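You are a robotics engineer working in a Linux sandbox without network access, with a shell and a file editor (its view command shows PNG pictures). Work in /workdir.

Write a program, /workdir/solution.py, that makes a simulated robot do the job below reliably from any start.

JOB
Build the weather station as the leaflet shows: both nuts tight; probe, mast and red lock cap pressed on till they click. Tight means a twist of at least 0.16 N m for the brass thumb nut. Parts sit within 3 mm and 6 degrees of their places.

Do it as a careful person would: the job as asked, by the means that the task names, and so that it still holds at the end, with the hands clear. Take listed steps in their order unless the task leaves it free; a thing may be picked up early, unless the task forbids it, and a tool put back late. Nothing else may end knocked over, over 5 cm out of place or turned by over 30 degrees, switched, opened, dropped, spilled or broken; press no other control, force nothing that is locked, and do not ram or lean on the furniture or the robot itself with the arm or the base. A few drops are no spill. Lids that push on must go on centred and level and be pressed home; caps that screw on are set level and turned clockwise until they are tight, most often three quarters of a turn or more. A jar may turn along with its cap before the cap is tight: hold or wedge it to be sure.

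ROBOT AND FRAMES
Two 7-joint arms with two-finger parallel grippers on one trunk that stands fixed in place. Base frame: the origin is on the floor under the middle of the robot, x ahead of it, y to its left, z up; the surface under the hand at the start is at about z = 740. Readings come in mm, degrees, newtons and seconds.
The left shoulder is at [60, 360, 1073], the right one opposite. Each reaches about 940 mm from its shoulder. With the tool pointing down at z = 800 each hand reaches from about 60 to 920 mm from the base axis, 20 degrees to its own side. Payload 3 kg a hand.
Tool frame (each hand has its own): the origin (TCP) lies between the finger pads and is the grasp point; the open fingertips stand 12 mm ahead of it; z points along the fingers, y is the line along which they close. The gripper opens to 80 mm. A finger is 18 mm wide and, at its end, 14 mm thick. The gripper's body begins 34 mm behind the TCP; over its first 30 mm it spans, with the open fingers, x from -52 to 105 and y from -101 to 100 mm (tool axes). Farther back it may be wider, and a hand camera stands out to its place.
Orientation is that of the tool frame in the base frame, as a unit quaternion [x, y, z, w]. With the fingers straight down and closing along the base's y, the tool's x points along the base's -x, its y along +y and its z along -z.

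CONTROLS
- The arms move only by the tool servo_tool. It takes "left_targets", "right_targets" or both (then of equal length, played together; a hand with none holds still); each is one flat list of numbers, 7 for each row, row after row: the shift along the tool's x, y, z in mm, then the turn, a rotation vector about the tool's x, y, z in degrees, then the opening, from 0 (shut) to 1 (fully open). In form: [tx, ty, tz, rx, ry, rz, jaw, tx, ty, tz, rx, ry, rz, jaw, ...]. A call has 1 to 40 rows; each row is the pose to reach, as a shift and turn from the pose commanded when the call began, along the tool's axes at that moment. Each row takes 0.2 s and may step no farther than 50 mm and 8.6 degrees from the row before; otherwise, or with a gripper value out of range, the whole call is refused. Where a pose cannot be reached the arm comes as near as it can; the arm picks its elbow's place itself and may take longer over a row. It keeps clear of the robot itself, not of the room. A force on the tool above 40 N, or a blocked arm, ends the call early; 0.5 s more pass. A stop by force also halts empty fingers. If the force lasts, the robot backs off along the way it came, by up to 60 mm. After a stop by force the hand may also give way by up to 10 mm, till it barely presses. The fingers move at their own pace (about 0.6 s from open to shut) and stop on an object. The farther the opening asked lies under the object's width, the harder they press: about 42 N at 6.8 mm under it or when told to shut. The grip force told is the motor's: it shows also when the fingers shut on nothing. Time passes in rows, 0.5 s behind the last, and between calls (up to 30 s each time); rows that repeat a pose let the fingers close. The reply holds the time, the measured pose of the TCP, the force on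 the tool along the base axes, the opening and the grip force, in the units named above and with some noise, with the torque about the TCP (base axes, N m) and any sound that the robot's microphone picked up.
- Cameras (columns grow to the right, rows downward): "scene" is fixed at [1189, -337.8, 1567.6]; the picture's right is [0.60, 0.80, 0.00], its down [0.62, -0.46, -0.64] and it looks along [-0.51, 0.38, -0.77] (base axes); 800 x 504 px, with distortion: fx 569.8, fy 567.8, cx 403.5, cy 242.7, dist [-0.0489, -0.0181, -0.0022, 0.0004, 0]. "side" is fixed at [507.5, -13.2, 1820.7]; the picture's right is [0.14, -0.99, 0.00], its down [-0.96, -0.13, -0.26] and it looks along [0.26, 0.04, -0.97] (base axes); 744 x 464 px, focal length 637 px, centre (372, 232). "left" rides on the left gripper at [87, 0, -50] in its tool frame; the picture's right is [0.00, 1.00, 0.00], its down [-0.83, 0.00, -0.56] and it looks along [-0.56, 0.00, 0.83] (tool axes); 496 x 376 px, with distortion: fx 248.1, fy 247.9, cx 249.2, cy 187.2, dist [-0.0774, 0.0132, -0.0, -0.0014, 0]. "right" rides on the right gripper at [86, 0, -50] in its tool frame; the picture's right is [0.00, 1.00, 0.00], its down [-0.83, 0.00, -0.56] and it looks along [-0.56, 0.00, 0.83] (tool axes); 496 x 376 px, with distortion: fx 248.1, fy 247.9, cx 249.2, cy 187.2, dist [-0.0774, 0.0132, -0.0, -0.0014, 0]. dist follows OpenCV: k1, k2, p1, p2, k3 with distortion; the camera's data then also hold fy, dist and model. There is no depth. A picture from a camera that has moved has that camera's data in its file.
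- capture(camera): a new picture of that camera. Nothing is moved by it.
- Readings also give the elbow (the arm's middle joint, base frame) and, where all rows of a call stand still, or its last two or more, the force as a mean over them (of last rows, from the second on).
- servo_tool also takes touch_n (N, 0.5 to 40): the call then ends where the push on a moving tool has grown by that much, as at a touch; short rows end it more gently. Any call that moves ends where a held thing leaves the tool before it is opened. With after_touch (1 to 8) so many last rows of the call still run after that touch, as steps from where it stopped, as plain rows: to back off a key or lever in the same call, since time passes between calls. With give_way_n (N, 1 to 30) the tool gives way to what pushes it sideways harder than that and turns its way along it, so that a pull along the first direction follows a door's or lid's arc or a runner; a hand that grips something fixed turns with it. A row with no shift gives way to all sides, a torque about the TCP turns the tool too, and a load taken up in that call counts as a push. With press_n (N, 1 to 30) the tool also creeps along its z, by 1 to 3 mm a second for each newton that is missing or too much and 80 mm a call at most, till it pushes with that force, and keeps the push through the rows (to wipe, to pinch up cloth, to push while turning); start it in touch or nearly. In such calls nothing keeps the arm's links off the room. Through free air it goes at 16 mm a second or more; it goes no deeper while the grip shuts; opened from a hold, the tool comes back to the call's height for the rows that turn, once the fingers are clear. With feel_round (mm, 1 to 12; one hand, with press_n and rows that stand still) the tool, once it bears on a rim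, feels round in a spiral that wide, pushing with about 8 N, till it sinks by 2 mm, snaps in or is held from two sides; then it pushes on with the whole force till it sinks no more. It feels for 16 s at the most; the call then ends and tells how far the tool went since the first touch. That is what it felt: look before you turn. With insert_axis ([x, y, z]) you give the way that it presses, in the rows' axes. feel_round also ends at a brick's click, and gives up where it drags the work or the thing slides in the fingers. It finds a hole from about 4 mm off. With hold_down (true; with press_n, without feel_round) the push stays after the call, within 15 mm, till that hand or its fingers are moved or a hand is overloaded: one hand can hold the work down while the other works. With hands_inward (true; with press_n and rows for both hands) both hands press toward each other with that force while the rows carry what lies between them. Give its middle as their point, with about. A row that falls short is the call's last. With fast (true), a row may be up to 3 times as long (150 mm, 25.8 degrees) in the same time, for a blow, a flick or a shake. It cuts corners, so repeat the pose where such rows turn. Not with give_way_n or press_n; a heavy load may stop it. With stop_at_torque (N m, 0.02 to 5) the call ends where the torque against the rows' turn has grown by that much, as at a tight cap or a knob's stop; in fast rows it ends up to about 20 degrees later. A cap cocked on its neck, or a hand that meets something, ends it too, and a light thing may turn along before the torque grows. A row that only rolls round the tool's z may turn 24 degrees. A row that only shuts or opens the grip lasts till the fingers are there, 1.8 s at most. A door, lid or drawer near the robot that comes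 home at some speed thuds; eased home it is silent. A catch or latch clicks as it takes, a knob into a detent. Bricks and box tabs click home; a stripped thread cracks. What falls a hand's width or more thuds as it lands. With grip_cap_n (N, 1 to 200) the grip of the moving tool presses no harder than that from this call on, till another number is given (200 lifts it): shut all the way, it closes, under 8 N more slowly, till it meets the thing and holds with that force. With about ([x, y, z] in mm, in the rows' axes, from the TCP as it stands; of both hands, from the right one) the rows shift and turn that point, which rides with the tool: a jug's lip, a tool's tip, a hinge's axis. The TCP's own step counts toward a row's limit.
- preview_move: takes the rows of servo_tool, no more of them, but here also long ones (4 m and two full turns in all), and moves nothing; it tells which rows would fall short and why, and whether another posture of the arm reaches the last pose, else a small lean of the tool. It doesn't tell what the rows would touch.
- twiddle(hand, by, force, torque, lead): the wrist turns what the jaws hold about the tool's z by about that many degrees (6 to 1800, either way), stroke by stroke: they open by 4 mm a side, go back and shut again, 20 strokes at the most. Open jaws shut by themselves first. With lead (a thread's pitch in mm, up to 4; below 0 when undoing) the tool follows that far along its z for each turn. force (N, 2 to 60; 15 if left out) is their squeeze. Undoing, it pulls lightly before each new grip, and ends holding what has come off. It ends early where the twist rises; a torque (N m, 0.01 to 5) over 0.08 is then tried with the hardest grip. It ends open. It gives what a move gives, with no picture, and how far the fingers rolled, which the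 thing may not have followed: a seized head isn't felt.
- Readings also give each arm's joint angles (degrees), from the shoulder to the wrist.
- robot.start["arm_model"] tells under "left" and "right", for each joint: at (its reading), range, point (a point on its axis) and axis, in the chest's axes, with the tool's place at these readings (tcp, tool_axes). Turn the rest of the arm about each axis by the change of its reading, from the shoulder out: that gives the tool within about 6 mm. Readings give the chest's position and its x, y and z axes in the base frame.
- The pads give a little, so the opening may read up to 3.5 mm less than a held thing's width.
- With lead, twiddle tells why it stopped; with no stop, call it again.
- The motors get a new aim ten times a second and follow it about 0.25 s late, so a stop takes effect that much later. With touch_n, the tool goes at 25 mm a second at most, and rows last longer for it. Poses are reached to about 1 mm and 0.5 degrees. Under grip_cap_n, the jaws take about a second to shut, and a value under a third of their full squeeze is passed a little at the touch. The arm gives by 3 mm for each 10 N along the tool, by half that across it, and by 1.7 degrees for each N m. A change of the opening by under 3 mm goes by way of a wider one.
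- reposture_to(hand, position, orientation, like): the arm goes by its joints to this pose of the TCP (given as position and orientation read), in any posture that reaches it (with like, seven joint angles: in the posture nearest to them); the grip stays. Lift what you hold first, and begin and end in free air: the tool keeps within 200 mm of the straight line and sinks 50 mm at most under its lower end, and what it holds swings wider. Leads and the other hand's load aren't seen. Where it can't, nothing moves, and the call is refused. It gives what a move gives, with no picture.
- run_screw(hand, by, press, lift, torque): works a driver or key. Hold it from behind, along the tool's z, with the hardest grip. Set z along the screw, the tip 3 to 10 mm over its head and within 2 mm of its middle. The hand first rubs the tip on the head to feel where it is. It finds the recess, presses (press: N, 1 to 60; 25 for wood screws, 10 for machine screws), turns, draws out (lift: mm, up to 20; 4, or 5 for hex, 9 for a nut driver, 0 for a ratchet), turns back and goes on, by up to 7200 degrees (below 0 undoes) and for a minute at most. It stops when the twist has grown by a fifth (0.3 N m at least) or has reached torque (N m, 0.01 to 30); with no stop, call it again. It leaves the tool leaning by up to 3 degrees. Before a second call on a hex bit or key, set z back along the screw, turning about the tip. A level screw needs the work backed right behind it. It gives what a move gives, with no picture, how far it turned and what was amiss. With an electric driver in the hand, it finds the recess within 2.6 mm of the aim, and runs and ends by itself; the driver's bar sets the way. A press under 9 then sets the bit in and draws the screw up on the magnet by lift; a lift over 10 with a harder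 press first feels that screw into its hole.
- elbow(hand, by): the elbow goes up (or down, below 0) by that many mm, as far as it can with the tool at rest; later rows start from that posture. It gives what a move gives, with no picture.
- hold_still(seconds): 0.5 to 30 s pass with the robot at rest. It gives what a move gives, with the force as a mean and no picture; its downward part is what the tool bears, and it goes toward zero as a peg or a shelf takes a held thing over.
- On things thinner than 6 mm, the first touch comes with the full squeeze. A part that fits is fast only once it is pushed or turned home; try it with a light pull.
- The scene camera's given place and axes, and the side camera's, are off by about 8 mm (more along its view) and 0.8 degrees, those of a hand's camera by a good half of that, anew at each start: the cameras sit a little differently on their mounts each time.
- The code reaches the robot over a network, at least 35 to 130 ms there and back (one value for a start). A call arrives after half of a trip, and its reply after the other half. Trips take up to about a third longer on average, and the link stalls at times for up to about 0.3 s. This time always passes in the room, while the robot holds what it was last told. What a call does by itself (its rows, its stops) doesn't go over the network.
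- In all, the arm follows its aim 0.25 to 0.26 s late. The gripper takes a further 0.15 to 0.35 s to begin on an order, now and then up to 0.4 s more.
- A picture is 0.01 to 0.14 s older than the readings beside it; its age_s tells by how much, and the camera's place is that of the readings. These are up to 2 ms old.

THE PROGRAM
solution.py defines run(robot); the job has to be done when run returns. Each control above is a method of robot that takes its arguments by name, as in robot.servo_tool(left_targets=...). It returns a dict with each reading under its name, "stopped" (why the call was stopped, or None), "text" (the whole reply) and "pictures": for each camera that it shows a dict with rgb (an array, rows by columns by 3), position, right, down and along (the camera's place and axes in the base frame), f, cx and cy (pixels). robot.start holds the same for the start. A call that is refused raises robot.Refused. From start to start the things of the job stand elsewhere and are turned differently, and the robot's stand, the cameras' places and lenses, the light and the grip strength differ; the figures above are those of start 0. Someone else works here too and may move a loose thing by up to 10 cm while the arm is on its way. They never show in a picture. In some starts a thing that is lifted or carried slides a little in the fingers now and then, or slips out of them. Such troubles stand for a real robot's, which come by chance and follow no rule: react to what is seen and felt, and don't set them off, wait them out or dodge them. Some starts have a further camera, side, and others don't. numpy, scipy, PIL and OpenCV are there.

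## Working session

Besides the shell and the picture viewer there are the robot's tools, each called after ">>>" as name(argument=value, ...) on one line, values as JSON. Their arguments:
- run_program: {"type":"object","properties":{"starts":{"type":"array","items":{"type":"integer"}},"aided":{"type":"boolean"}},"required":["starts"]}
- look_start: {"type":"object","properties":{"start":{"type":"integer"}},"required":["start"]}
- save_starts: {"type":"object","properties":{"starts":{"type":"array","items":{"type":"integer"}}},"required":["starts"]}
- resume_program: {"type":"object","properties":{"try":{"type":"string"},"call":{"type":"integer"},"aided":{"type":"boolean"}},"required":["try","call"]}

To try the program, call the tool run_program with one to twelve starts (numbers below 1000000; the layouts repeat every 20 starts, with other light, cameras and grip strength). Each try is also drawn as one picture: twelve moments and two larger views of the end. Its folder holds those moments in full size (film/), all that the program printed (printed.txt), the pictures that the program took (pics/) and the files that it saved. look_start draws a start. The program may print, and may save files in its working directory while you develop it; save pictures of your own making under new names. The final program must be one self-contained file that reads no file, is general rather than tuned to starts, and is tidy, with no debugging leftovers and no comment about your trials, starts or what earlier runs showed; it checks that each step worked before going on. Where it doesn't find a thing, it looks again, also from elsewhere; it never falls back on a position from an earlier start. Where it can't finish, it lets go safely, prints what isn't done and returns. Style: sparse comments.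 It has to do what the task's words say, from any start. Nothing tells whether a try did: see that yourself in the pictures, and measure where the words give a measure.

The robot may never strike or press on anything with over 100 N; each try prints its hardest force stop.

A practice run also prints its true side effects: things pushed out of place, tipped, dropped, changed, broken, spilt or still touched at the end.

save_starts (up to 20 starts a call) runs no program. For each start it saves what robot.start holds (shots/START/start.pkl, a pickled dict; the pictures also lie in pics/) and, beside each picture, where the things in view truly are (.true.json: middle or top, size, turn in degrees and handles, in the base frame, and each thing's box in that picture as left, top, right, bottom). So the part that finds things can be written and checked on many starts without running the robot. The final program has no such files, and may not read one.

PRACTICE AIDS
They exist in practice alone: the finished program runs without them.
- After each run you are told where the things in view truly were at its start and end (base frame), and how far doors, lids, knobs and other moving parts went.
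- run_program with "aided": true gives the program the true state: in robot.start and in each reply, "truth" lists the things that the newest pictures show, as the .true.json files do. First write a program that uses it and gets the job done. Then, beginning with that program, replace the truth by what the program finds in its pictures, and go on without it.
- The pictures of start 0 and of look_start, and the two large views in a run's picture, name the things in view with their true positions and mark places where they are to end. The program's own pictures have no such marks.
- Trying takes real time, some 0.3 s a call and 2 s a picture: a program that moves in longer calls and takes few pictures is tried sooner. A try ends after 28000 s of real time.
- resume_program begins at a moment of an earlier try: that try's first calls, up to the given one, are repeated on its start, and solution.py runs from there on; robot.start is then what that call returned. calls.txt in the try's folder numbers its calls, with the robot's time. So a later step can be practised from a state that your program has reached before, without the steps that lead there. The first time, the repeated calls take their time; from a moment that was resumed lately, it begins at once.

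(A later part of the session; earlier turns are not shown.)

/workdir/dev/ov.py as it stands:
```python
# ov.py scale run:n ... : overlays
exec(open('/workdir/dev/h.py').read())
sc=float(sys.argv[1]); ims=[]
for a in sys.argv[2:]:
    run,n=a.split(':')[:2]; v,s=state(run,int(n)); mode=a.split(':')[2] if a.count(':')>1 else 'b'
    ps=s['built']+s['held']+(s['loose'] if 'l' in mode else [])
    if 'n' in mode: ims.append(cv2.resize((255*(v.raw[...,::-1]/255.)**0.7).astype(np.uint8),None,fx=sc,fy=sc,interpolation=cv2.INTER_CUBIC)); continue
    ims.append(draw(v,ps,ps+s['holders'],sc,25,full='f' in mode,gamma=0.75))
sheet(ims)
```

View /tmp/a.png

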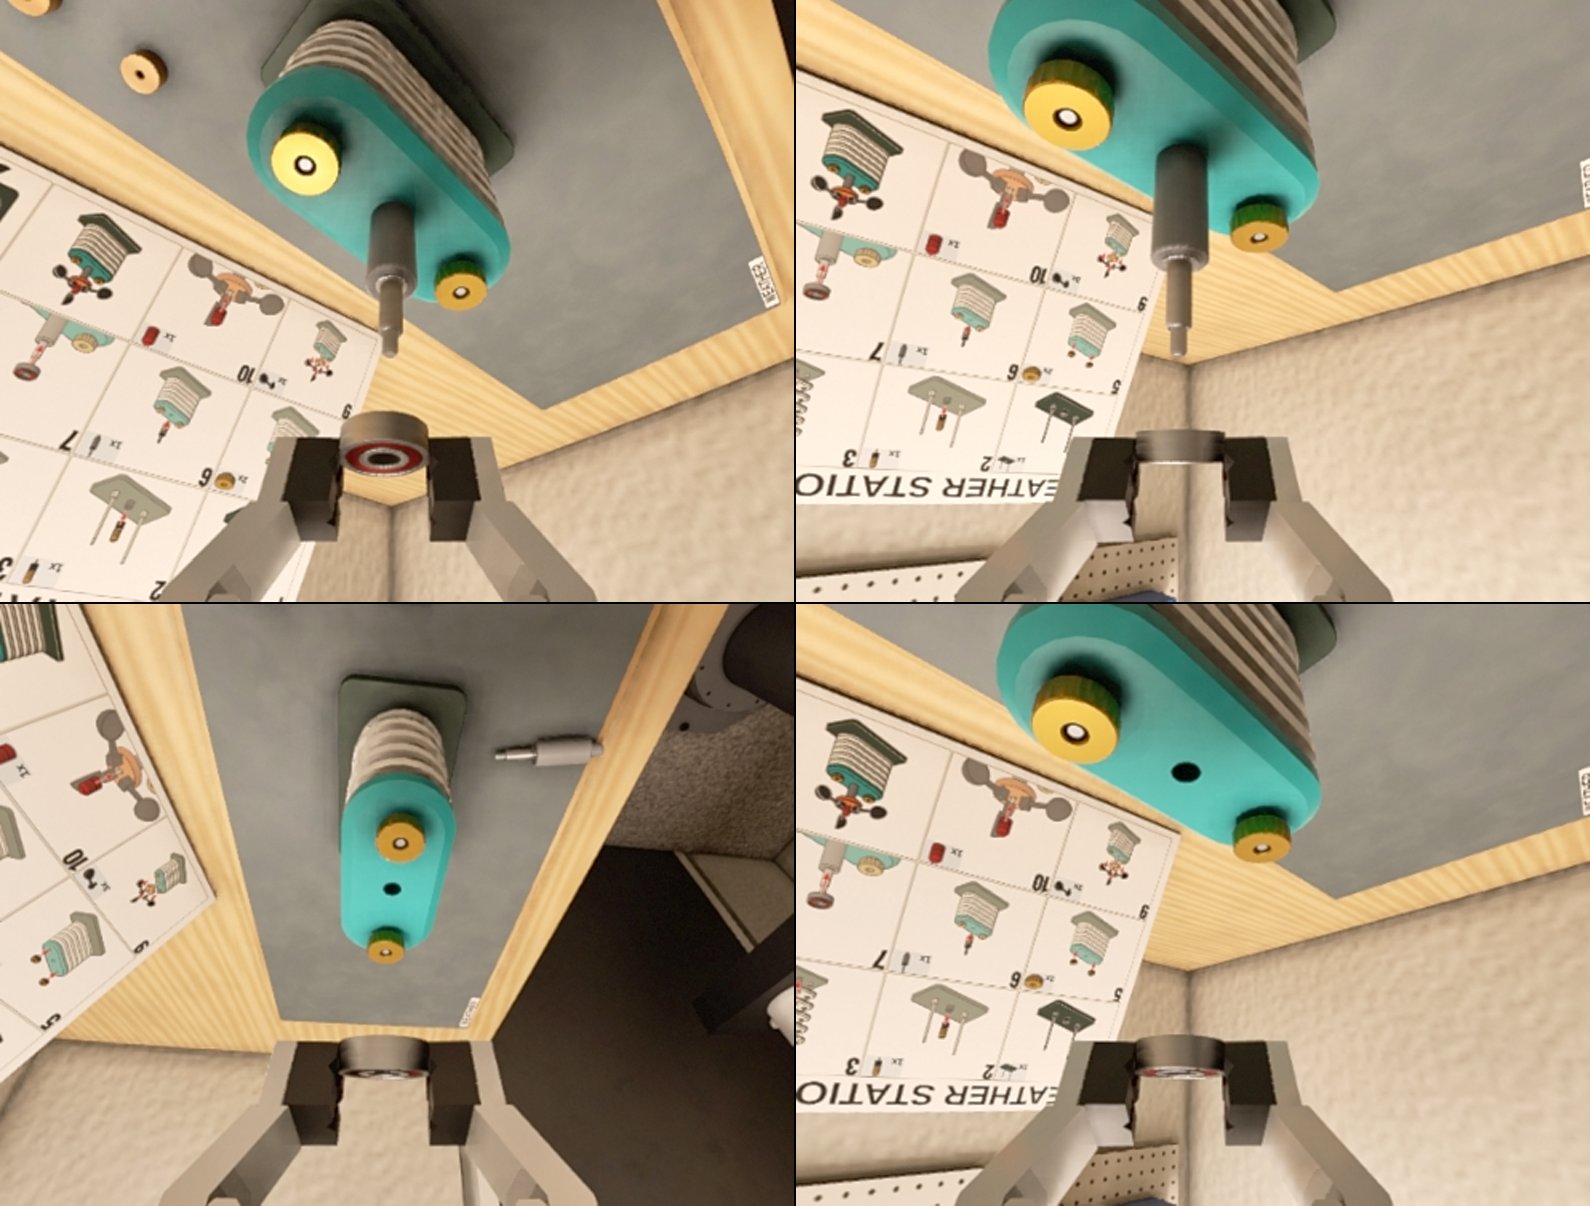

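```bash
cd /workdir; for s in 1 2 5 11 15 19; do echo == $s; grep -A3 "heard: snap" runs/021_start$s/log.txt | grep "^  [0-9]" | cut -c1-110; done | head -60
```

```text
== 1
  126.3 r 5 press=20 feel_=3 [751.3 40.9 817.3] e[2.2 1.9 -11.0] r0.4 F[-0.2 -0.4 1.2] Mz0.06 op14.0 el-215 we
  721.5 r 5 press=20 feel_=3 [752.5 37.2 918.7] e[1.6 2.4 -10.5] r0.8 F[1.0 0.4 0.8] Mz-0.01 op17.0 el-245 wen
  1275.6 l 5 press=20 feel_=3 [753.4 38.3 963.9] e[0.9 -2.7 -7.7] r0.4 F[-0.9 -1.3 1.7] Mz0.01 op13.7 el206 we
== 2
  133.4 r 5 press=20 feel_=3 [749.5 40.7 817.1] e[0.1 -0.2 -6.9] r0.6 F[0.5 -0.2 0.4] Mz0.00 op13.8 el-229 wen
  729.8 r 5 press=20 feel_=3 [756.7 36.6 919.0] e[0.1 1.9 -11.3] r0.9 F[-0.4 -0.4 0.5] Mz0.02 op16.8 el-234 we
== 5
  128.1 r 5 press=20 feel_=3 [749.4 32.0 815.2] e[0.5 -0.7 -9.7] r0.1 F[0.6 -0.5 -0.3] Mz0.00 op13.8 el-214 we
  806.0 r 5 press=20 feel_=3 [756.2 30.0 918.9] e[2.6 0.3 -7.9] r0.4 F[0.4 0.2 -0.5] Mz-0.03 op16.8 el-240 wen
  1146.2 l 5 press=20 feel_=3 [757.3 31.1 962.7] e[2.4 -3.3 -7.7] r0.9 F[0.0 -0.4 0.7] Mz0.02 op14.0 el216 wen
== 11
  128.9 r 5 press=20 feel_=3 [751.2 31.8 817.0] e[0.9 1.3 -6.0] r0.2 F[-0.6 -0.3 0.6] Mz-0.01 op14.0 el-232 we
  721.9 r 5 press=20 [751.8 31.6 919.3] e[-0.6 1.1 0.9] r1.0 F[-8.0 -3.5 20.0] Mz0.04 op16.8 el-228 heard: sna
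  723.9 r 3  [752.2 32.0 918.3] e[0.4 0.4 -1.0] r0.0 F[-0.3 0.6 0.2] Mz0.01 op24.8 el-228
  725.5 r 5  [751.6 31.5 956.4] e[-0.2 -0.1 -12.9] r0.6 F[0.2 -0.5 0.5] Mz-0.01 op24.8 el-231
  929.2 l 5 press=20 feel_=3 [752.1 31.9 964.6] e[1.2 -1.3 -5.3] r0.7 F[-0.7 -1.0 1.5] Mz0.00 op14.0 el234 wen
== 15
  130.2 r 5 press=20 feel_=3 [749.9 53.2 815.8] e[1.4 1.0 -10.4] r0.2 F[-0.3 0.9 1.1] Mz-0.01 op13.6 el-227 we
  726.5 r 5 press=20 feel_=3 [749.3 47.1 917.8] e[1.4 1.3 -8.5] r1.0 F[-0.1 -0.6 0.8] Mz0.01 op16.8 el-212 wen
  966.6 l 3 touch=4 [749.2 48.7 963.8] e[-0.5 -0.6 1.4] r0.5 F[2.5 -3.8 -1.1] Mz0.03 op13.9 el241 heard: snap 
== 19
  120.9 r 5 press=20 feel_=3 [750.5 34.5 815.0] e[0.9 -0.4 -9.4] r0.3 F[-0.1 -1.1 -0.2] Mz-0.01 op14.0 el-217 
  645.5 r 5 press=20 feel_=3 [751.7 33.7 918.7] e[0.5 1.6 -8.6] r0.5 F[-0.3 0.0 0.1] Mz0.02 op16.5 el-240 went
  1191.3 l 5 press=20 [752.8 33.9 963.3] e[0.1 -0.2 -0.2] r0.5 F[-5.7 2.2 21.1] Mz0.00 op14.3 el214 heard: sna
  1193.4 l 3  [753.7 34.4 962.6] e[0.9 0.5 -0.7] r0.0 F[0.4 0.6 0.9] Mz-0.05 op22.0 el214
  1195.0 l 5  [753.7 34.0 1000.1] e[0.9 0.1 -13.2] r0.6 F[-1.0 0.6 -0.3] Mz-0.01 op22.0 el220
```

```bash
cd /workdir; grep -n "=== plan\|DONE\|TROUBLE" runs/021_start2/log.txt | tail -8; awk '/=== plan cup/{c++} c>=1' runs/021_start2/log.txt | grep -v "^    " | head -62 | cut -c1-180
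```

```text
571:DONE mast
573:=== plan bearing [760.12 -85.02 755.84] 0 plan
597:DONE bearing
599:=== plan hub [ 754.86 -159.9   749.84] 0 plan
609:TROUBLE the hub slipped out of the fingers
645:=== plan hub [ 754.81 -151.58  749.4 ] 0 plan
672:DONE hub
674:=== plan cup [ 755.54 -260.96  767.84] 2 plan
=== plan cup [ 755.54 -260.96  767.84] 2 plan
direct right lean 6 lift 0.00 yaw 180 180 release 0 cost 15.58
  864.7 r 17  [756.1 -260.4 827.2] e[0.6 1.8 -0.6] r0.3 F[0.5 1.1 -0.2] Mz-0.01 op28.3 el-375
  pic 61 right drift 1.26
track cup 1 [(0.42), (0.42)] [-0.32  0.44  0.  ] 0.27
  867.7 r 3 touch=8 [755.7 -263.0 782.5] e[0.7 -0.6 -0.5] r0.3 F[-0.7 0.2 0.2] Mz-0.02 op28.3 el-376
  868.8 r 2  [755.3 -261.6 783.6] e[0.7 -0.2 0.4] r0.3 F[-0.1 0.2 -0.1] Mz0.00 op28.3 el-374
  870.2 r 3  [755.2 -261.7 783.5] e[0.6 -0.3 0.3] r0.3 F[-0.3 -0.3 0.2] Mz-0.02 op11.0 el-377
hold [ 1.06 -0.   15.67] planned [ 0.84 -0.   14.96]
  871.7 r 4  [755.1 -261.3 812.9] e[0.5 0.1 -0.3] r0.3 F[0.8 -0.4 -0.7] Mz0.00 op11.0 el-377
  878.6 r 29  [756.0 18.6 984.6] e[-0.5 0.0 0.5] r0.2 F[-0.1 -0.3 -0.9] Mz0.02 op11.0 el-243
  pic 62 right drift 1.12
check_hold [(0.54), (0.41), (0.3)] [-0.36 -0.14  0.2 ] [-0.56  0.72 -0.03]
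track foot 13 [(0.4), (0.4)] [ 0.5  -0.64  0.  ] 0.00
track hub 1 [(0.62), (0.63)] [-0.31  0.88  0.  ] 0.00
  883.2 r 3  [756.8 17.8 965.7] e[0.1 -0.4 0.7] r0.2 F[1.2 -0.2 0.0] Mz-0.03 op11.0 el-245
  884.3 r 2  [756.7 17.9 965.7] e[0.3 -0.7 0.7] r0.2 F[0.2 0.4 -0.7] Mz0.00 op11.0 el-245
height 13.40 off [ 0.26 -0.36] False
  885.9 r 3 touch=4 [757.0 18.7 952.1] e[0.6 0.1 1.1] r0.2 F[0.0 -0.4 0.8] Mz0.05 op11.0 el-246 #3: TOUCH
height -0.20 off [0.56 0.44] False
height -0.20 off [0.56 0.44] False
height -0.20 off [0.56 0.44] False
  887.6 r 3  [757.0 18.8 952.1] e[0.6 0.2 0.1] r0.2 F[0.3 -1.3 1.1] Mz-0.02 op18.8 el-246
  889.4 r 5  [756.7 19.1 1001.1] e[0.3 0.5 -0.9] r0.1 F[0.8 0.1 1.0] Mz0.00 op18.8 el-241
  pic 63 right drift 0.84
track foot 13 [(0.42), (0.42)] [-0.48 -0.01  0.  ] 0.47
track hub 1 [(0.5), (0.58)] [0.24 0.41 0.  ] -117.86
placed cup 0.37 [-26.57  16.27   0.09] 0.40 118.10
  893.2 r 0 elbow=-0.26 [756.7 19.0 1001.1] e[0.3 0.4 -0.9] r0.1 F[-0.6 0.0 0.4] Mz0.04 op18.8 el-241 right hand out of reach, approached as far as the arm can: row 1
  896.1 r 7  [758.4 -23.5 1031.6] e[-0.5 -0.2 -0.6] r0.2 F[-0.4 0.4 0.4] Mz0.02 op80.0 el-255
  pic 64 right drift 1.06
  897.4 r 0 elbow=-0.28 [758.5 -23.6 1031.6] e[-0.4 -0.3 -0.6] r0.1 F[0.2 -0.1 0.8] Mz0.00 op80.0 el-255 right hand out of reach, approached as far as the arm can: row 1
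  901.0 r 14  [756.7 -11.3 1015.5] e[0.3 -0.2 -0.6] r0.1 F[-0.4 -0.8 0.0] Mz0.00 op80.0 el-235
  pic 65 right drift 0.37
track foot 13 [(0.37), (0.37)] [-0.24  0.31  0.  ] -0.31
track hub 1 [(0.39), (0.39)] [ 0.22 -0.23  0.  ] 0.00
placed cup 0 [ 0.95  0.72 -0.31] 0.30 -1.50
  910.0 r 13  [481.0 -340.1 1019.0] e[1.0 -0.1 -1.0] r0.3 F[-0.5 0.8 0.7] Mz-0.02 op80.0 el-367
  914.1 l 16  [757.6 54.2 1035.2] e[-0.0 -0.8 0.6] r0.1 F[0.7 1.1 -0.7] Mz-0.02 op80.0 el250
  pic 66 left drift 1.08
  917.7 l 13  [738.0 42.4 1034.8] e[-1.0 0.1 0.2] r0.2 F[0.2 0.5 0.2] Mz0.01 op80.0 el231
  pic 67 left drift 0.57
  921.5 l 14  [749.2 23.4 1035.5] e[-0.4 0.2 0.3] r0.2 F[-0.2 0.4 0.6] Mz0.02 op80.0 el208
  pic 68 left drift 0.49
track foot 13 [(0.4), (0.4)] [0.45 0.78 0.  ] -0.22
track hub 1 [(0.37), (0.36)] [-0.45 -0.8   0.  ] 0.00
search cup [756.62  36.54 936.42] 0.12 [731.18  -6.43 775.47]
threaded 0.19 [756.5   17.74 935.88] 0.38
  955.7 l 17  [724.9 90.6 1035.4] e[-0.2 0.0 0.2] r0.3 F[0.4 0.2 -0.3] Mz0.01 op80.0 el249
  958.6 l 11  [718.7 105.8 939.6] e[-0.6 -0.6 0.1] r0.1 F[-0.5 0.2 -0.1] Mz0.00 op80.0 el253
  pic 69 left drift 1.02
  962.3 l 13  [672.9 75.4 940.1] e[-0.4 -0.6 0.6] r0.1 F[0.5 0.5 -0.4] Mz0.03 op80.0 el233
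  pic 70 left drift 0.48
  966.3 l 14  [680.6 -0.6 931.9] e[-0.5 0.2 0.6] r0.3 F[-0.5 0.1 0.0] Mz0.01 op80.0 el187
  pic 71 left drift 0.45
track foot 13 [(0.52), (0.52)] [ 0.05 -0.16  0.  ] -0.13
track hub 1 [(0.18), (0.21)] [0.05 0.42 0.  ] 0.00
search cup [716.07  61.24 749.84] 0.00 None
  1000.7 l 18  [665.3 67.5 939.2] e[-1.1 -1.2 -0.3] r0.3 F[-0.2 -0.3 1.1] Mz0.00 op80.0 el241
  1002.6 l 6  [662.3 84.9 940.1] e[-0.6 -0.1 0.6] r0.1 F[0.2 -0.7 0.6] Mz-0.02 op80.0 el251
  pic 72 left drift 1.00
  1007.0 l 17  [640.9 45.2 886.2] e[-0.9 -0.4 0.5] r0.3 F[0.3 -0.7 -0.3] Mz-0.01 op80.0 el218
```

```bash
cd /workdir; for s in 1 5 11 15 19; do echo == $s; awk '/=== plan hub/{c++} c>=1' runs/021_start$s/log.txt | grep "placed\|track hub\|direct\|check_hold\|feel_\|TOUCH" | cut -c1-135 | sed 's/\[[0-9. ]*\] e/e/'; done | head -150
```

```text
== 1
direct right lean 6 lift 0.00 yaw 0 120 release 0 cost 4.71
track hub 1 [(0.69), (0.69)] [-0.24  0.    0.  ] -0.10
check_hold [(0.65), (0.63), (0.59)] [-1.27 -0.34  0.36] [ 1.07  0.48 -0.4 ]
  782.6 r 6 touch=4 e[0.1 1.4 14.0] r0.3 F[0.9 0.9 -0.7] Mz-0.04 op50.7 el-214 #5: TOUCH
  789.8 r 5 press=8 feel_=3 e[-3.8 -0.5 -11.2] r1.0 F[4.2 2.0 0.0] Mz0.00 op50.7 el-219 went: [-4.0, -0.8, 1.1] #5: 
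placed hub 0.38 [-0.27 -0.32  0.07] 0.90 0.30
direct right lean 6 lift 0.00 yaw 180 180 release 0 cost 15.58
check_hold [(0.56), (0.53), (0.51)] [-0.95 -0.23  0.31] [-0.02  0.03  0.23]
track hub 1 [(0.41), (0.6)] [0.   1.15 0.  ] -9.98
  816.2 r 3 touch=4 e[2.1 -1.1 1.2] r0.6 F[0.4 0.7 1.3] Mz-0.01 op11.0 el-236 #3: TOUCH
track hub 1 [(0.43), (0.6)] [0.27 0.68 0.  ] -122.45
placed cup 0.04 [-27.14  16.56   0.11] 0.70 122.00
track hub 1 [(0.38), (0.39)] [-0.07 -1.28  0.  ] 0.00
placed cup 0 [ 1.32 -0.87 -0.05] 0.10 0.60
track hub 1 [(0.35), (0.34)] [-0.08 -0.34  0.  ] 0.00
direct right lean 6 lift 0.00 yaw 180 180 release 0 cost 12.62
check_hold [(0.57), (0.54), (0.54)] [ 0.17 -0.11  0.57] [ 0.25  0.37 -0.01]
track hub 1 [(-0.04), (0.03)] [-0.2   0.44  0.  ] 0.00
track hub 1 [(0.62), (0.6)] [0.11 1.1  0.  ] 0.00
placed cup 0.35 [ 1.04 -0.31  0.01] 1.20 -0.60
direct right lean 6 lift 0.00 yaw 180 180 release 0 cost 31.83
check_hold [(0.53), (0.5), (0.51)] [-0.41 -0.12  0.26] [-0.07  0.53  0.04]
track hub 2 [(0.09), (0.17)] [1.08 0.07 0.  ] -5.57
  935.1 r 3 touch=4 e[1.0 0.5 9.3] r0.1 F[0.8 0.2 1.4] Mz0.00 op11.1 el-169 #3: TOUCH
  941.2 r 5 press=8 feel_=3 e[0.6 -2.7 -10.4] r0.2 F[-0.5 -0.1 2.1] Mz0.01 op11.1 el-166 went: [0.0, -3.1, -10.0] #5
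track hub 2 [(0.2), (0.2)] [-0.26  0.32 -0.  ] 0.00
placed cup 0.08 [ 0.28  0.41 -0.06] 0.30 -0.70
track hub 2 [(0.36), (0.37)] [-0.37 -1.65 -0.  ] 0.00
placed cup 0.12 [ 0.99 -2.19 -0.22] 0.20 1.20
track hub 2 [(0.31), (0.32)] [-0.13 -0.37 -0.  ] 0.00
direct left lean 0 lift 0.00 yaw 180 180 release 0 cost 5.46
check_hold [(0.54), (0.51), (0.46)] [-0.88 -0.33  0.7 ] [-0.09 -0.01  0.27]
track hub 2 [(-0.02), 0] [ 0.19 -0.49 -0.  ] 0.00
track hub 2 [(0.25), (0.35)] [-0.33 -0.89 -0.  ] -4.03
placed cup 0.46 [ 0.86  0.49 -0.14] 2.90 -3.30
direct right lean -12 lift 1.53 yaw 180 180 release 0 cost 32.92
check_hold [(0.56), (0.4), (0.41)] [-0.06 -0.32  0.64] [-0.22  1.32 -0.14]
track hub 3 [(0.35), (0.38)] [ 1.43 -0.18 -0.  ] 0.00
  1063.6 r 3 touch=4 e[0.8 1.1 10.0] r0.4 F[0.9 0.2 1.9] Mz0.04 op10.7 el-208 #3: TOUCH
  1068.5 r 5 press=8 feel_=3 e[-0.6 -1.3 -10.6] r0.4 F[0.5 1.0 0.3] Mz0.01 op10.7 el-213 went: [-1.7, -1.8, -9.9] #5
track hub 3 [(0.38), (0.39)] [-0.29 -0.42 -0.  ] 0.00
placed cup 0.14 [ 0.86 -0.37  0.14] 0.40 1.80
track hub 3 [(0.43), (0.42)] [-0.07 -0.07  0.  ] 0.00
placed cup 0.47 [ 1.48 -0.33 -0.59] 1.70 -0.80
direct left lean 0 lift 1.50 yaw 15 30 release 0 cost 4.79
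track hub 4 [(0.29), (0.3)] [-1.66  1.42  0.  ] 0.00
direct left lean 0 lift 1.50 yaw 30 30 release 0 cost 7.31
track hub 4 [(0.25), (0.3)] [-1.48  0.94  0.  ] 0.00
direct left lean 0 lift 1.50 yaw 120 30 release 0 cost 7.54
track hub 4 [(0.28), (0.28)] [-1.59  1.44  0.  ] 0.00
direct left lean 0 lift 1.50 yaw 165 45 release 0 cost 7.51
check_hold [(0.47), (0.52), (0.5)] [-2.13 -0.29  1.07] [-0.07  0.35  0.  ]
track hub 4 [(0.3), (0.39)] [ 0.01 -0.56  0.  ] -0.95
  1273.0 l 3 touch=4 e[0.1 -0.5 6.5] r0.3 F[0.5 0.4 1.7] Mz-0.01 op13.7 el204 hardest press of base, trunk or arm so
  1275.6 l 5 press=20 feel_=3 e[0.9 -2.7 -7.7] r0.4 F[-0.9 -1.3 1.7] Mz0.01 op13.7 el206 went: [0.6, -1.9, -6.7] hea
track hub 4 [(0.39), (0.4)] [-0.03 -0.07  0.  ] 0.00
placed cap 0.46 [-0.28  1.35  0.36] 0.30 0.10
== 5
direct right lean 6 lift 0.00 yaw 0 120 release 0 cost 4.89
track hub 1 [(0.7), (0.7)] [-0.75 -0.19  0.  ] 0.03
check_hold [(0.69), (0.67), (0.63)] [-1.75  0.26  0.4 ] [-0.85  0.52  0.15]
  864.6 r 6 touch=4 e[0.1 -0.8 1.6] r0.6 F[0.8 0.3 0.4] Mz-0.01 op51.2 el-223 #6: TOUCH
placed hub 0.60 [-0.08 -0.58 -0.26] 1.00 -0.00
direct right lean 6 lift 0.00 yaw 180 180 release 0 cost 14.24
check_hold [(0.16), (0.24), (0.36)] [1.02 0.05 1.17] [ -0.05 -16.23   0.08]
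track hub 1 [(0.59), (0.59)] [-0.47  1.31  0.  ] 0.00
  895.0 r 4 touch=4 e[1.1 0.1 12.3] r0.2 F[0.8 -0.4 1.4] Mz-0.02 op11.2 el-200 #3: TOUCH
  912.2 r 5 press=8 feel_=3 e[0.0 -0.8 -0.6] r0.6 F[1.7 -5.3 8.8] Mz-0.03 op11.2 el-197 right hand out of reach, app
  913.2 r 3 touch=4 e[-0.2 -0.1 12.0] r0.1 F[-0.2 -0.6 2.3] Mz0.01 op11.2 el-197 #2: TOUCH
  930.4 r 5 press=8 feel_=3 e[1.0 3.2 0.5] r0.3 F[0.1 -0.4 7.6] Mz0.00 op11.2 el-199 right hand out of reach, approa
  931.3 r 3 touch=4 e[0.0 0.0 12.6] r0.2 F[-0.4 -0.6 1.6] Mz-0.02 op11.2 el-199 #2: TOUCH
  948.7 r 5 press=8 feel_=3 e[-0.9 -3.7 -0.7] r0.8 F[-0.2 -1.7 6.9] Mz-0.02 op11.2 el-211 right hand out of reach, a
  949.7 r 3 touch=4 e[0.1 -0.1 11.8] r0.3 F[-0.2 -0.1 2.8] Mz-0.02 op11.2 el-209 #2: TOUCH
  957.4 r 5 press=8 feel_=3 e[0.2 -2.8 -11.3] r0.8 F[1.0 -0.1 3.1] Mz0.00 op11.2 el-216 went: [-0.1, -2.4, -11.4] #5
track hub 1 [(0.55), (0.6)] [-0.1   0.67  0.  ] 0.00
placed cup 0.32 [ 1.82 -0.68 -0.14] 0.60 -1.10
direct right lean 6 lift 0.00 yaw 180 180 release 0 cost 31.67
check_hold [(0.56), (0.5), (0.47)] [-0.92 -0.1   0.53] [-0.14  0.58  0.09]
track hub 2 [(0.1), (0.13)] [ 0.44 -0.38  0.  ] 0.00
  986.4 r 3 touch=4 e[-0.3 -0.1 10.0] r0.3 F[-0.8 0.4 0.6] Mz0.03 op10.9 el-188 #3: TOUCH
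  990.5 r 5 press=8 feel_=3 e[-0.8 -2.4 -10.5] r0.7 F[0.1 -0.3 0.3] Mz0.01 op10.9 el-187 went: [-0.7, -2.6, -9.8] #5
track hub 2 [(0.27), (0.23)] [-0.89 -1.42  0.  ] 0.00
placed cup 0.21 [ 0.55 -0.42 -0.04] 1.10 2.10
direct right lean 12 lift 1.53 yaw 0 0 release 0 cost 19.51
check_hold [(0.57), (0.54), (0.42)] [ 0.51  0.07 -0.75] [ 0.12 -0.29 -0.15]
track hub 3 [(0.17), (0.17)] [-0.65 -0.16  0.  ] 0.00
  1023.1 r 3 touch=4 e[1.1 -0.6 12.5] r0.2 F[0.7 -1.1 -0.1] Mz0.03 op11.1 el-219 #3: TOUCH
  1027.9 r 5 press=8 feel_=3 e[0.8 -2.8 -10.4] r0.2 F[-0.6 -0.4 2.3] Mz-0.01 op11.1 el-220 went: [-0.1, -2.4, -10.2]
track hub 3 [(0.25), (0.26)] [ 0.26 -0.23  0.  ] 0.00
placed cup 0.03 [0.94 0.97 0.51] 1.10 -1.10
track hub 3 [(0.37), (0.39)] [ 1.06 -0.62  0.  ] 0.00
placed cup 0.01 [0.07 1.61 0.26] 0.20 -1.10
track hub 3 [(0.35), (0.35)] [-0.34 -0.66  0.  ] 0.00
direct left lean 0 lift 1.50 yaw 15 45 release 0 cost 5.69
check_hold [(0.53), (0.74), (0.73)] [-4.4   0.23  2.72] [ 0.03  0.81 -0.  ]
track hub 4 [(0.33), (0.28)] [ 0.03 -0.8   0.  ] 0.00
  1117.2 l 3 touch=4 e[-0.4 -0.4 6.2] r0.1 F[0.1 0.5 0.4] Mz0.00 op14.0 el224 #3: TOUCH
  1125.3 l 5 press=20 feel_=3 e[0.6 -1.4 -8.3] r0.8 F[-0.1 -0.1 2.8] Mz-0.02 op14.0 el220 went: [0.8, -1.0, -8.1] #5
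check_hold [(0.68), (0.61), (0.74)] [-1.07  0.03 -0.94] [ 0.04 -4.56  0.  ]
track hub 4 [(0.28), (0.33)] [ 0.56 -0.51  0.  ] 0.00
  1140.7 l 3 touch=4 e[-0.4 -0.4 5.8] r0.3 F[-0.2 -0.5 0.6] Mz-0.01 op14.0 el220 #3: TOUCH
  1146.2 l 5 press=20 feel_=3 e[2.4 -3.3 -7.7] r0.9 F[0.0 -0.4 0.7] Mz0.02 op14.0 el216 went: [2.5, -2.6, -7.4] hear
track hub 4 [(0.27), (0.31)] [ 0.07 -0.18  0.  ] 0.00
placed cap 0.34 [ 0.36 -0.37  0.04] 0.10 -0.10
== 11
direct right lean 6 lift 0.00 yaw 0 120 release 0 cost 4.67
track hub 1 [(0.73), (0.73)] [0.46 0.06 0.  ] -0.02
check_hold [(0.66), (0.63), (0.59)] [-0.96 -0.07  0.28] [-0.62  0.19 -0.11]
  785.8 r 5 touch=4 e[-0.3 0.3 3.7] r0.3 F[1.4 0.4 -0.5] Mz0.01 op51.1 el-222 #5: TOUCH
  794.8 r 5 press=8 feel_=3 e[-1.1 -0.5 -3.4] r0.8 F[3.5 4.7 0.7] Mz0.00 op51.1 el-220 went: [-0.6, -0.7, 0.7] #5: S
placed hub 0.57 [-0.37 -0.08 -0.1 ] 1.00 0.10
direct right lean 6 lift 0.00 yaw 180 180 release 0 cost 13.28
check_hold [(0.58), (0.55), (0.51)] [-0.61 -0.14 -0.12] [ 0.06  0.42 -0.  ]
track hub 1 [(0.59), (0.62)] [-0.16  0.7  -0.  ] 0.00
track hub 1 [(0.53), (0.59)] [0.03 0.24 0.  ] 0.00
placed cup 0.30 [ 0.51 -0.07  0.05] 1.40 -0.30
direct right lean 6 lift 0.00 yaw 180 180 release 0 cost 18.14
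check_hold [(0.57), (0.54), (0.52)] [-0.1  -0.02 -0.15] [ 0.28  1.41 -0.16]
track hub 2 [(0.15), (0.17)] [-0.72 -0.76  0.  ] 0.00
track hub 2 [(0.35), (0.35)] [ 0.51 -1.56 -0.  ] 0.00
placed cup 0.27 [ 0.03  2.03 -0.05] 0.40 -1.70
direct right lean 6 lift 0.00 yaw 0 0 release 0 cost 23.80
check_hold [(0.54), (0.51), (0.35)] [-0.41  0.01 -0.31] [-0.07  0.46  0.06]
track hub 3 [(0.25), (0.28)] [ 0.32 -0.41 -0.  ] 0.00
track hub 3 [(0.3), (0.31)] [ 0.12 -0.78 -0.  ] 0.00
placed cup 0.49 [ 0.04 -0.88  0.04] 2.10 1.00
direct left lean 0 lift 1.50 yaw 15 45 release 0 cost 4.87
check_hold [(0.71), (0.76), (0.64)] [-1.85 -0.16  1.04] [-0.04  1.01 -0.  ]
track hub 4 [(0.28), (0.34)] [ 0.37 -0.13 -0.  ] 0.00
  923.6 l 3 touch=4 e[0.2 -0.9 4.8] r0.5 F[1.9 -1.1 0.2] Mz-0.01 op14.0 el235 #3: TOUCH
  929.2 l 5 press=20 feel_=3 e[1.2 -1.3 -5.3] r0.7 F[-0.7 -1.0 1.5] Mz0.00 op14.0 el234 went: [0.9, -0.5, -1.3] hear
track hub 4 [(0.34), (0.37)] [ 0.41 -0.3   0.  ] 0.00
placed cap 0.40 [ 0.25 -0.24  0.28] 0.20 -0.20
== 15
direct right lean 6 lift 0.00 yaw 0 120 release 0 cost 5.67
track hub 1 [(0.68), (0.68)] [-0.18 -0.31  0.  ] 0.08
check_hold [(0.65), (0.62), (0.59)] [-1.21 -0.09 -0.19] [ 0.67  0.26 -0.19]
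  780.0 r 6 touch=4 e[0.4 0.6 1.5] r0.3 F[0.1 -0.2 0.0] Mz-0.02 op50.8 el-203 #6: TOUCH
placed hub 0.56 [0.15 0.06 0.14] 1.00 -0.50
direct right lean 6 lift 0.00 yaw 180 180 release 0 cost 14.78
check_hold [(0.57), (0.54), (0.49)] [-0.73  0.02 -0.77] [-0.13  0.86  0.35]
track hub 1 [(0.57), (0.56)] [-0.09  0.37  0.  ] 0.00
track hub 1 [(0.56), (0.62)] [0.25 0.65 0.  ] 0.00
placed cup 0.28 [ 0.99 -0.54 -0.11] 1.30 -0.50
direct right lean 6 lift 0.00 yaw 180 180 release 0 cost 24.92
check_hold [(0.48), (0.51), (0.53)] [0.26 0.21 6.31] [-0.05  3.26 -0.2 ]
track hub 2 [(0.18), (0.17)] [ 0.33 -1.66  0.  ] 0.00
  845.4 r 3 touch=4 e[0.3 0.3 3.6] r0.3 F[-0.3 0.9 1.2] Mz-0.02 op11.2 el-168 #3: TOUCH
  863.8 r 5 press=8 feel_=3 e[0.2 1.3 -11.3] r5.2 F[2.6 -3.8 9.2] Mz-0.03 op11.2 el-165 went: [-0.2, 1.2, -0.5]
```

```bash
cd /workdir; for s in 5 15 1; do echo == $s; awk '/=== plan cup/{c++} c>=1' runs/021_start$s/log.txt | grep -A1 "  pic" | grep -v "^--" | paste - - | grep "check_hold\|track foot" | cut -c1-120 | head -12; done; sed -n 70,90p dev/h.py
```

```text
== 5
  pic 65 right drift 1.29	check_hold [(0.16), (0.24), (0.36)] [1.02 0.05 1.17] [ -0.05 -16.23   0.08]
  pic 66 right drift 1.01	track foot 13 [(0.44), (0.44)] [0.4  1.08 0.  ] 0.39
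  pic 68 right drift 0.50	check_hold [(0.56), (0.5), (0.47)] [-0.92 -0.1   0.53] [-0.14  0.58  0.09]
  pic 69 right drift 0.52	track foot 14 [(0.39), (0.39)] [-0.15  0.06  0.  ] -0.71
  pic 71 right drift 0.58	check_hold [(0.57), (0.54), (0.42)] [ 0.51  0.07 -0.75] [ 0.12 -0.29 -0.15]
  pic 72 right drift 0.43	track foot 15 [(0.33), (0.32)] [-0.29 -0.32  0.  ] 0.34
  pic 73 right drift 0.82	track foot 15 [(0.35), (0.35)] [-0.02 -0.31  0.  ] 0.12
  pic 77 left drift 0.30	track foot 15 [(0.36), (0.36)] [0.47 0.57 0.  ] -0.40
  pic 79 left drift 0.59	check_hold [(0.53), (0.74), (0.73)] [-4.4   0.23  2.72] [ 0.03  0.81 -0.  ]
  pic 80 left drift 0.65	check_hold [(0.68), (0.61), (0.74)] [-1.07  0.03 -0.94] [ 0.04 -4.56  0.  ]
  pic 81 left drift 0.93	track foot 16 [(0.33), (0.33)] [-0.58 -0.2   0.  ] 0.12
== 15
  pic 57 right drift 0.88	check_hold [(0.57), (0.54), (0.49)] [-0.73  0.02 -0.77] [-0.13  0.86  0.35]
  pic 58 right drift 1.06	track foot 13 [(0.45), (0.45)] [0.   0.26 0.  ] -0.03
  pic 60 right drift 0.77	check_hold [(0.48), (0.51), (0.53)] [0.26 0.21 6.31] [-0.05  3.26 -0.2 ]
  pic 61 right drift 0.61	track foot 14 [(0.37), (0.37)] [-0.   -0.05  0.  ] 0.17
  pic 63 right drift 1.64	check_hold [(0.58), (0.55), (0.46)] [0.46 0.18 0.07] [0.22 0.83 0.06]
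  pic 64 right drift 1.44	track foot 15 [(0.34), (0.35)] [-0.65  0.47  0.  ] -0.42
  pic 65 right drift 0.40	track foot 15 [(0.43), (0.43)] [-0.02 -0.43  0.  ] 0.32
  pic 67 left drift 0.22	check_hold [(0.75), (0.69), (0.65)] [-1.71 -0.16  0.37] [ 0.07  0.01 -0.  ]
  pic 68 left drift 0.40	track foot 16 [(0.4), (0.4)] [-0.29  0.02  0.  ] -0.30
== 1
  pic 60 right drift 0.81	check_hold [(0.56), (0.53), (0.51)] [-0.95 -0.23  0.31] [-0.02  0.03  0.23]
  pic 61 right drift 0.64	track foot 13 [(0.42), (0.42)] [-0.47  0.34  0.  ] 0.52
  pic 64 right drift 0.87	track foot 13 [(0.36), (0.36)] [0.35 0.37 0.  ] -0.62
  pic 67 left drift 0.31	track foot 13 [(0.38), (0.38)] [0.04 0.13 0.  ] -0.04
  pic 69 right drift 0.67	check_hold [(0.57), (0.54), (0.54)] [ 0.17 -0.11  0.57] [ 0.25  0.37 -0.01]
  pic 70 right drift 0.64	track foot 13 [(0.42), (0.43)] [-0.53 -0.24  0.  ] 0.39
  pic 72 right drift 0.70	check_hold [(0.53), (0.5), (0.51)] [-0.41 -0.12  0.26] [-0.07  0.53  0.04]
  pic 73 right drift 0.84	track foot 14 [(0.35), (0.36)] [ 0.02 -0.15  0.  ] -0.37
  pic 75 right drift 0.46	track foot 14 [(0.37), (0.38)] [ 0.01 -0.55  0.  ] 0.12
  pic 78 left drift 0.60	track foot 14 [(0.34), (0.34)] [0.21 0.02 0.  ] -0.44
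  pic 80 left drift 0.65	check_hold [(0.54), (0.51), (0.46)] [-0.88 -0.33  0.7 ] [-0.09 -0.01  0.27]
  pic 81 left drift 0.48	track foot 14 [(0.3), (0.32)] [ 0.21 -0.15  0.  ] 0.20
    s['built']=[Part(*x) for x in s['built']]; s['loose']=[Part(*x) for x in s['loose']]; s['holders']=[Part('holder',T,HOLDERS[k]) for k,T in s['holders']]
    s['held']=[Part(s['load'][0],v.tool@s['load'][1])] if s['load'] else []
    return v,s
```

```bash
cd /workdir; python3 dev/ov.py 3 021_start5:65 021_start5:68 021_start5:71 021_start15:60
```

```text
(no output)
```

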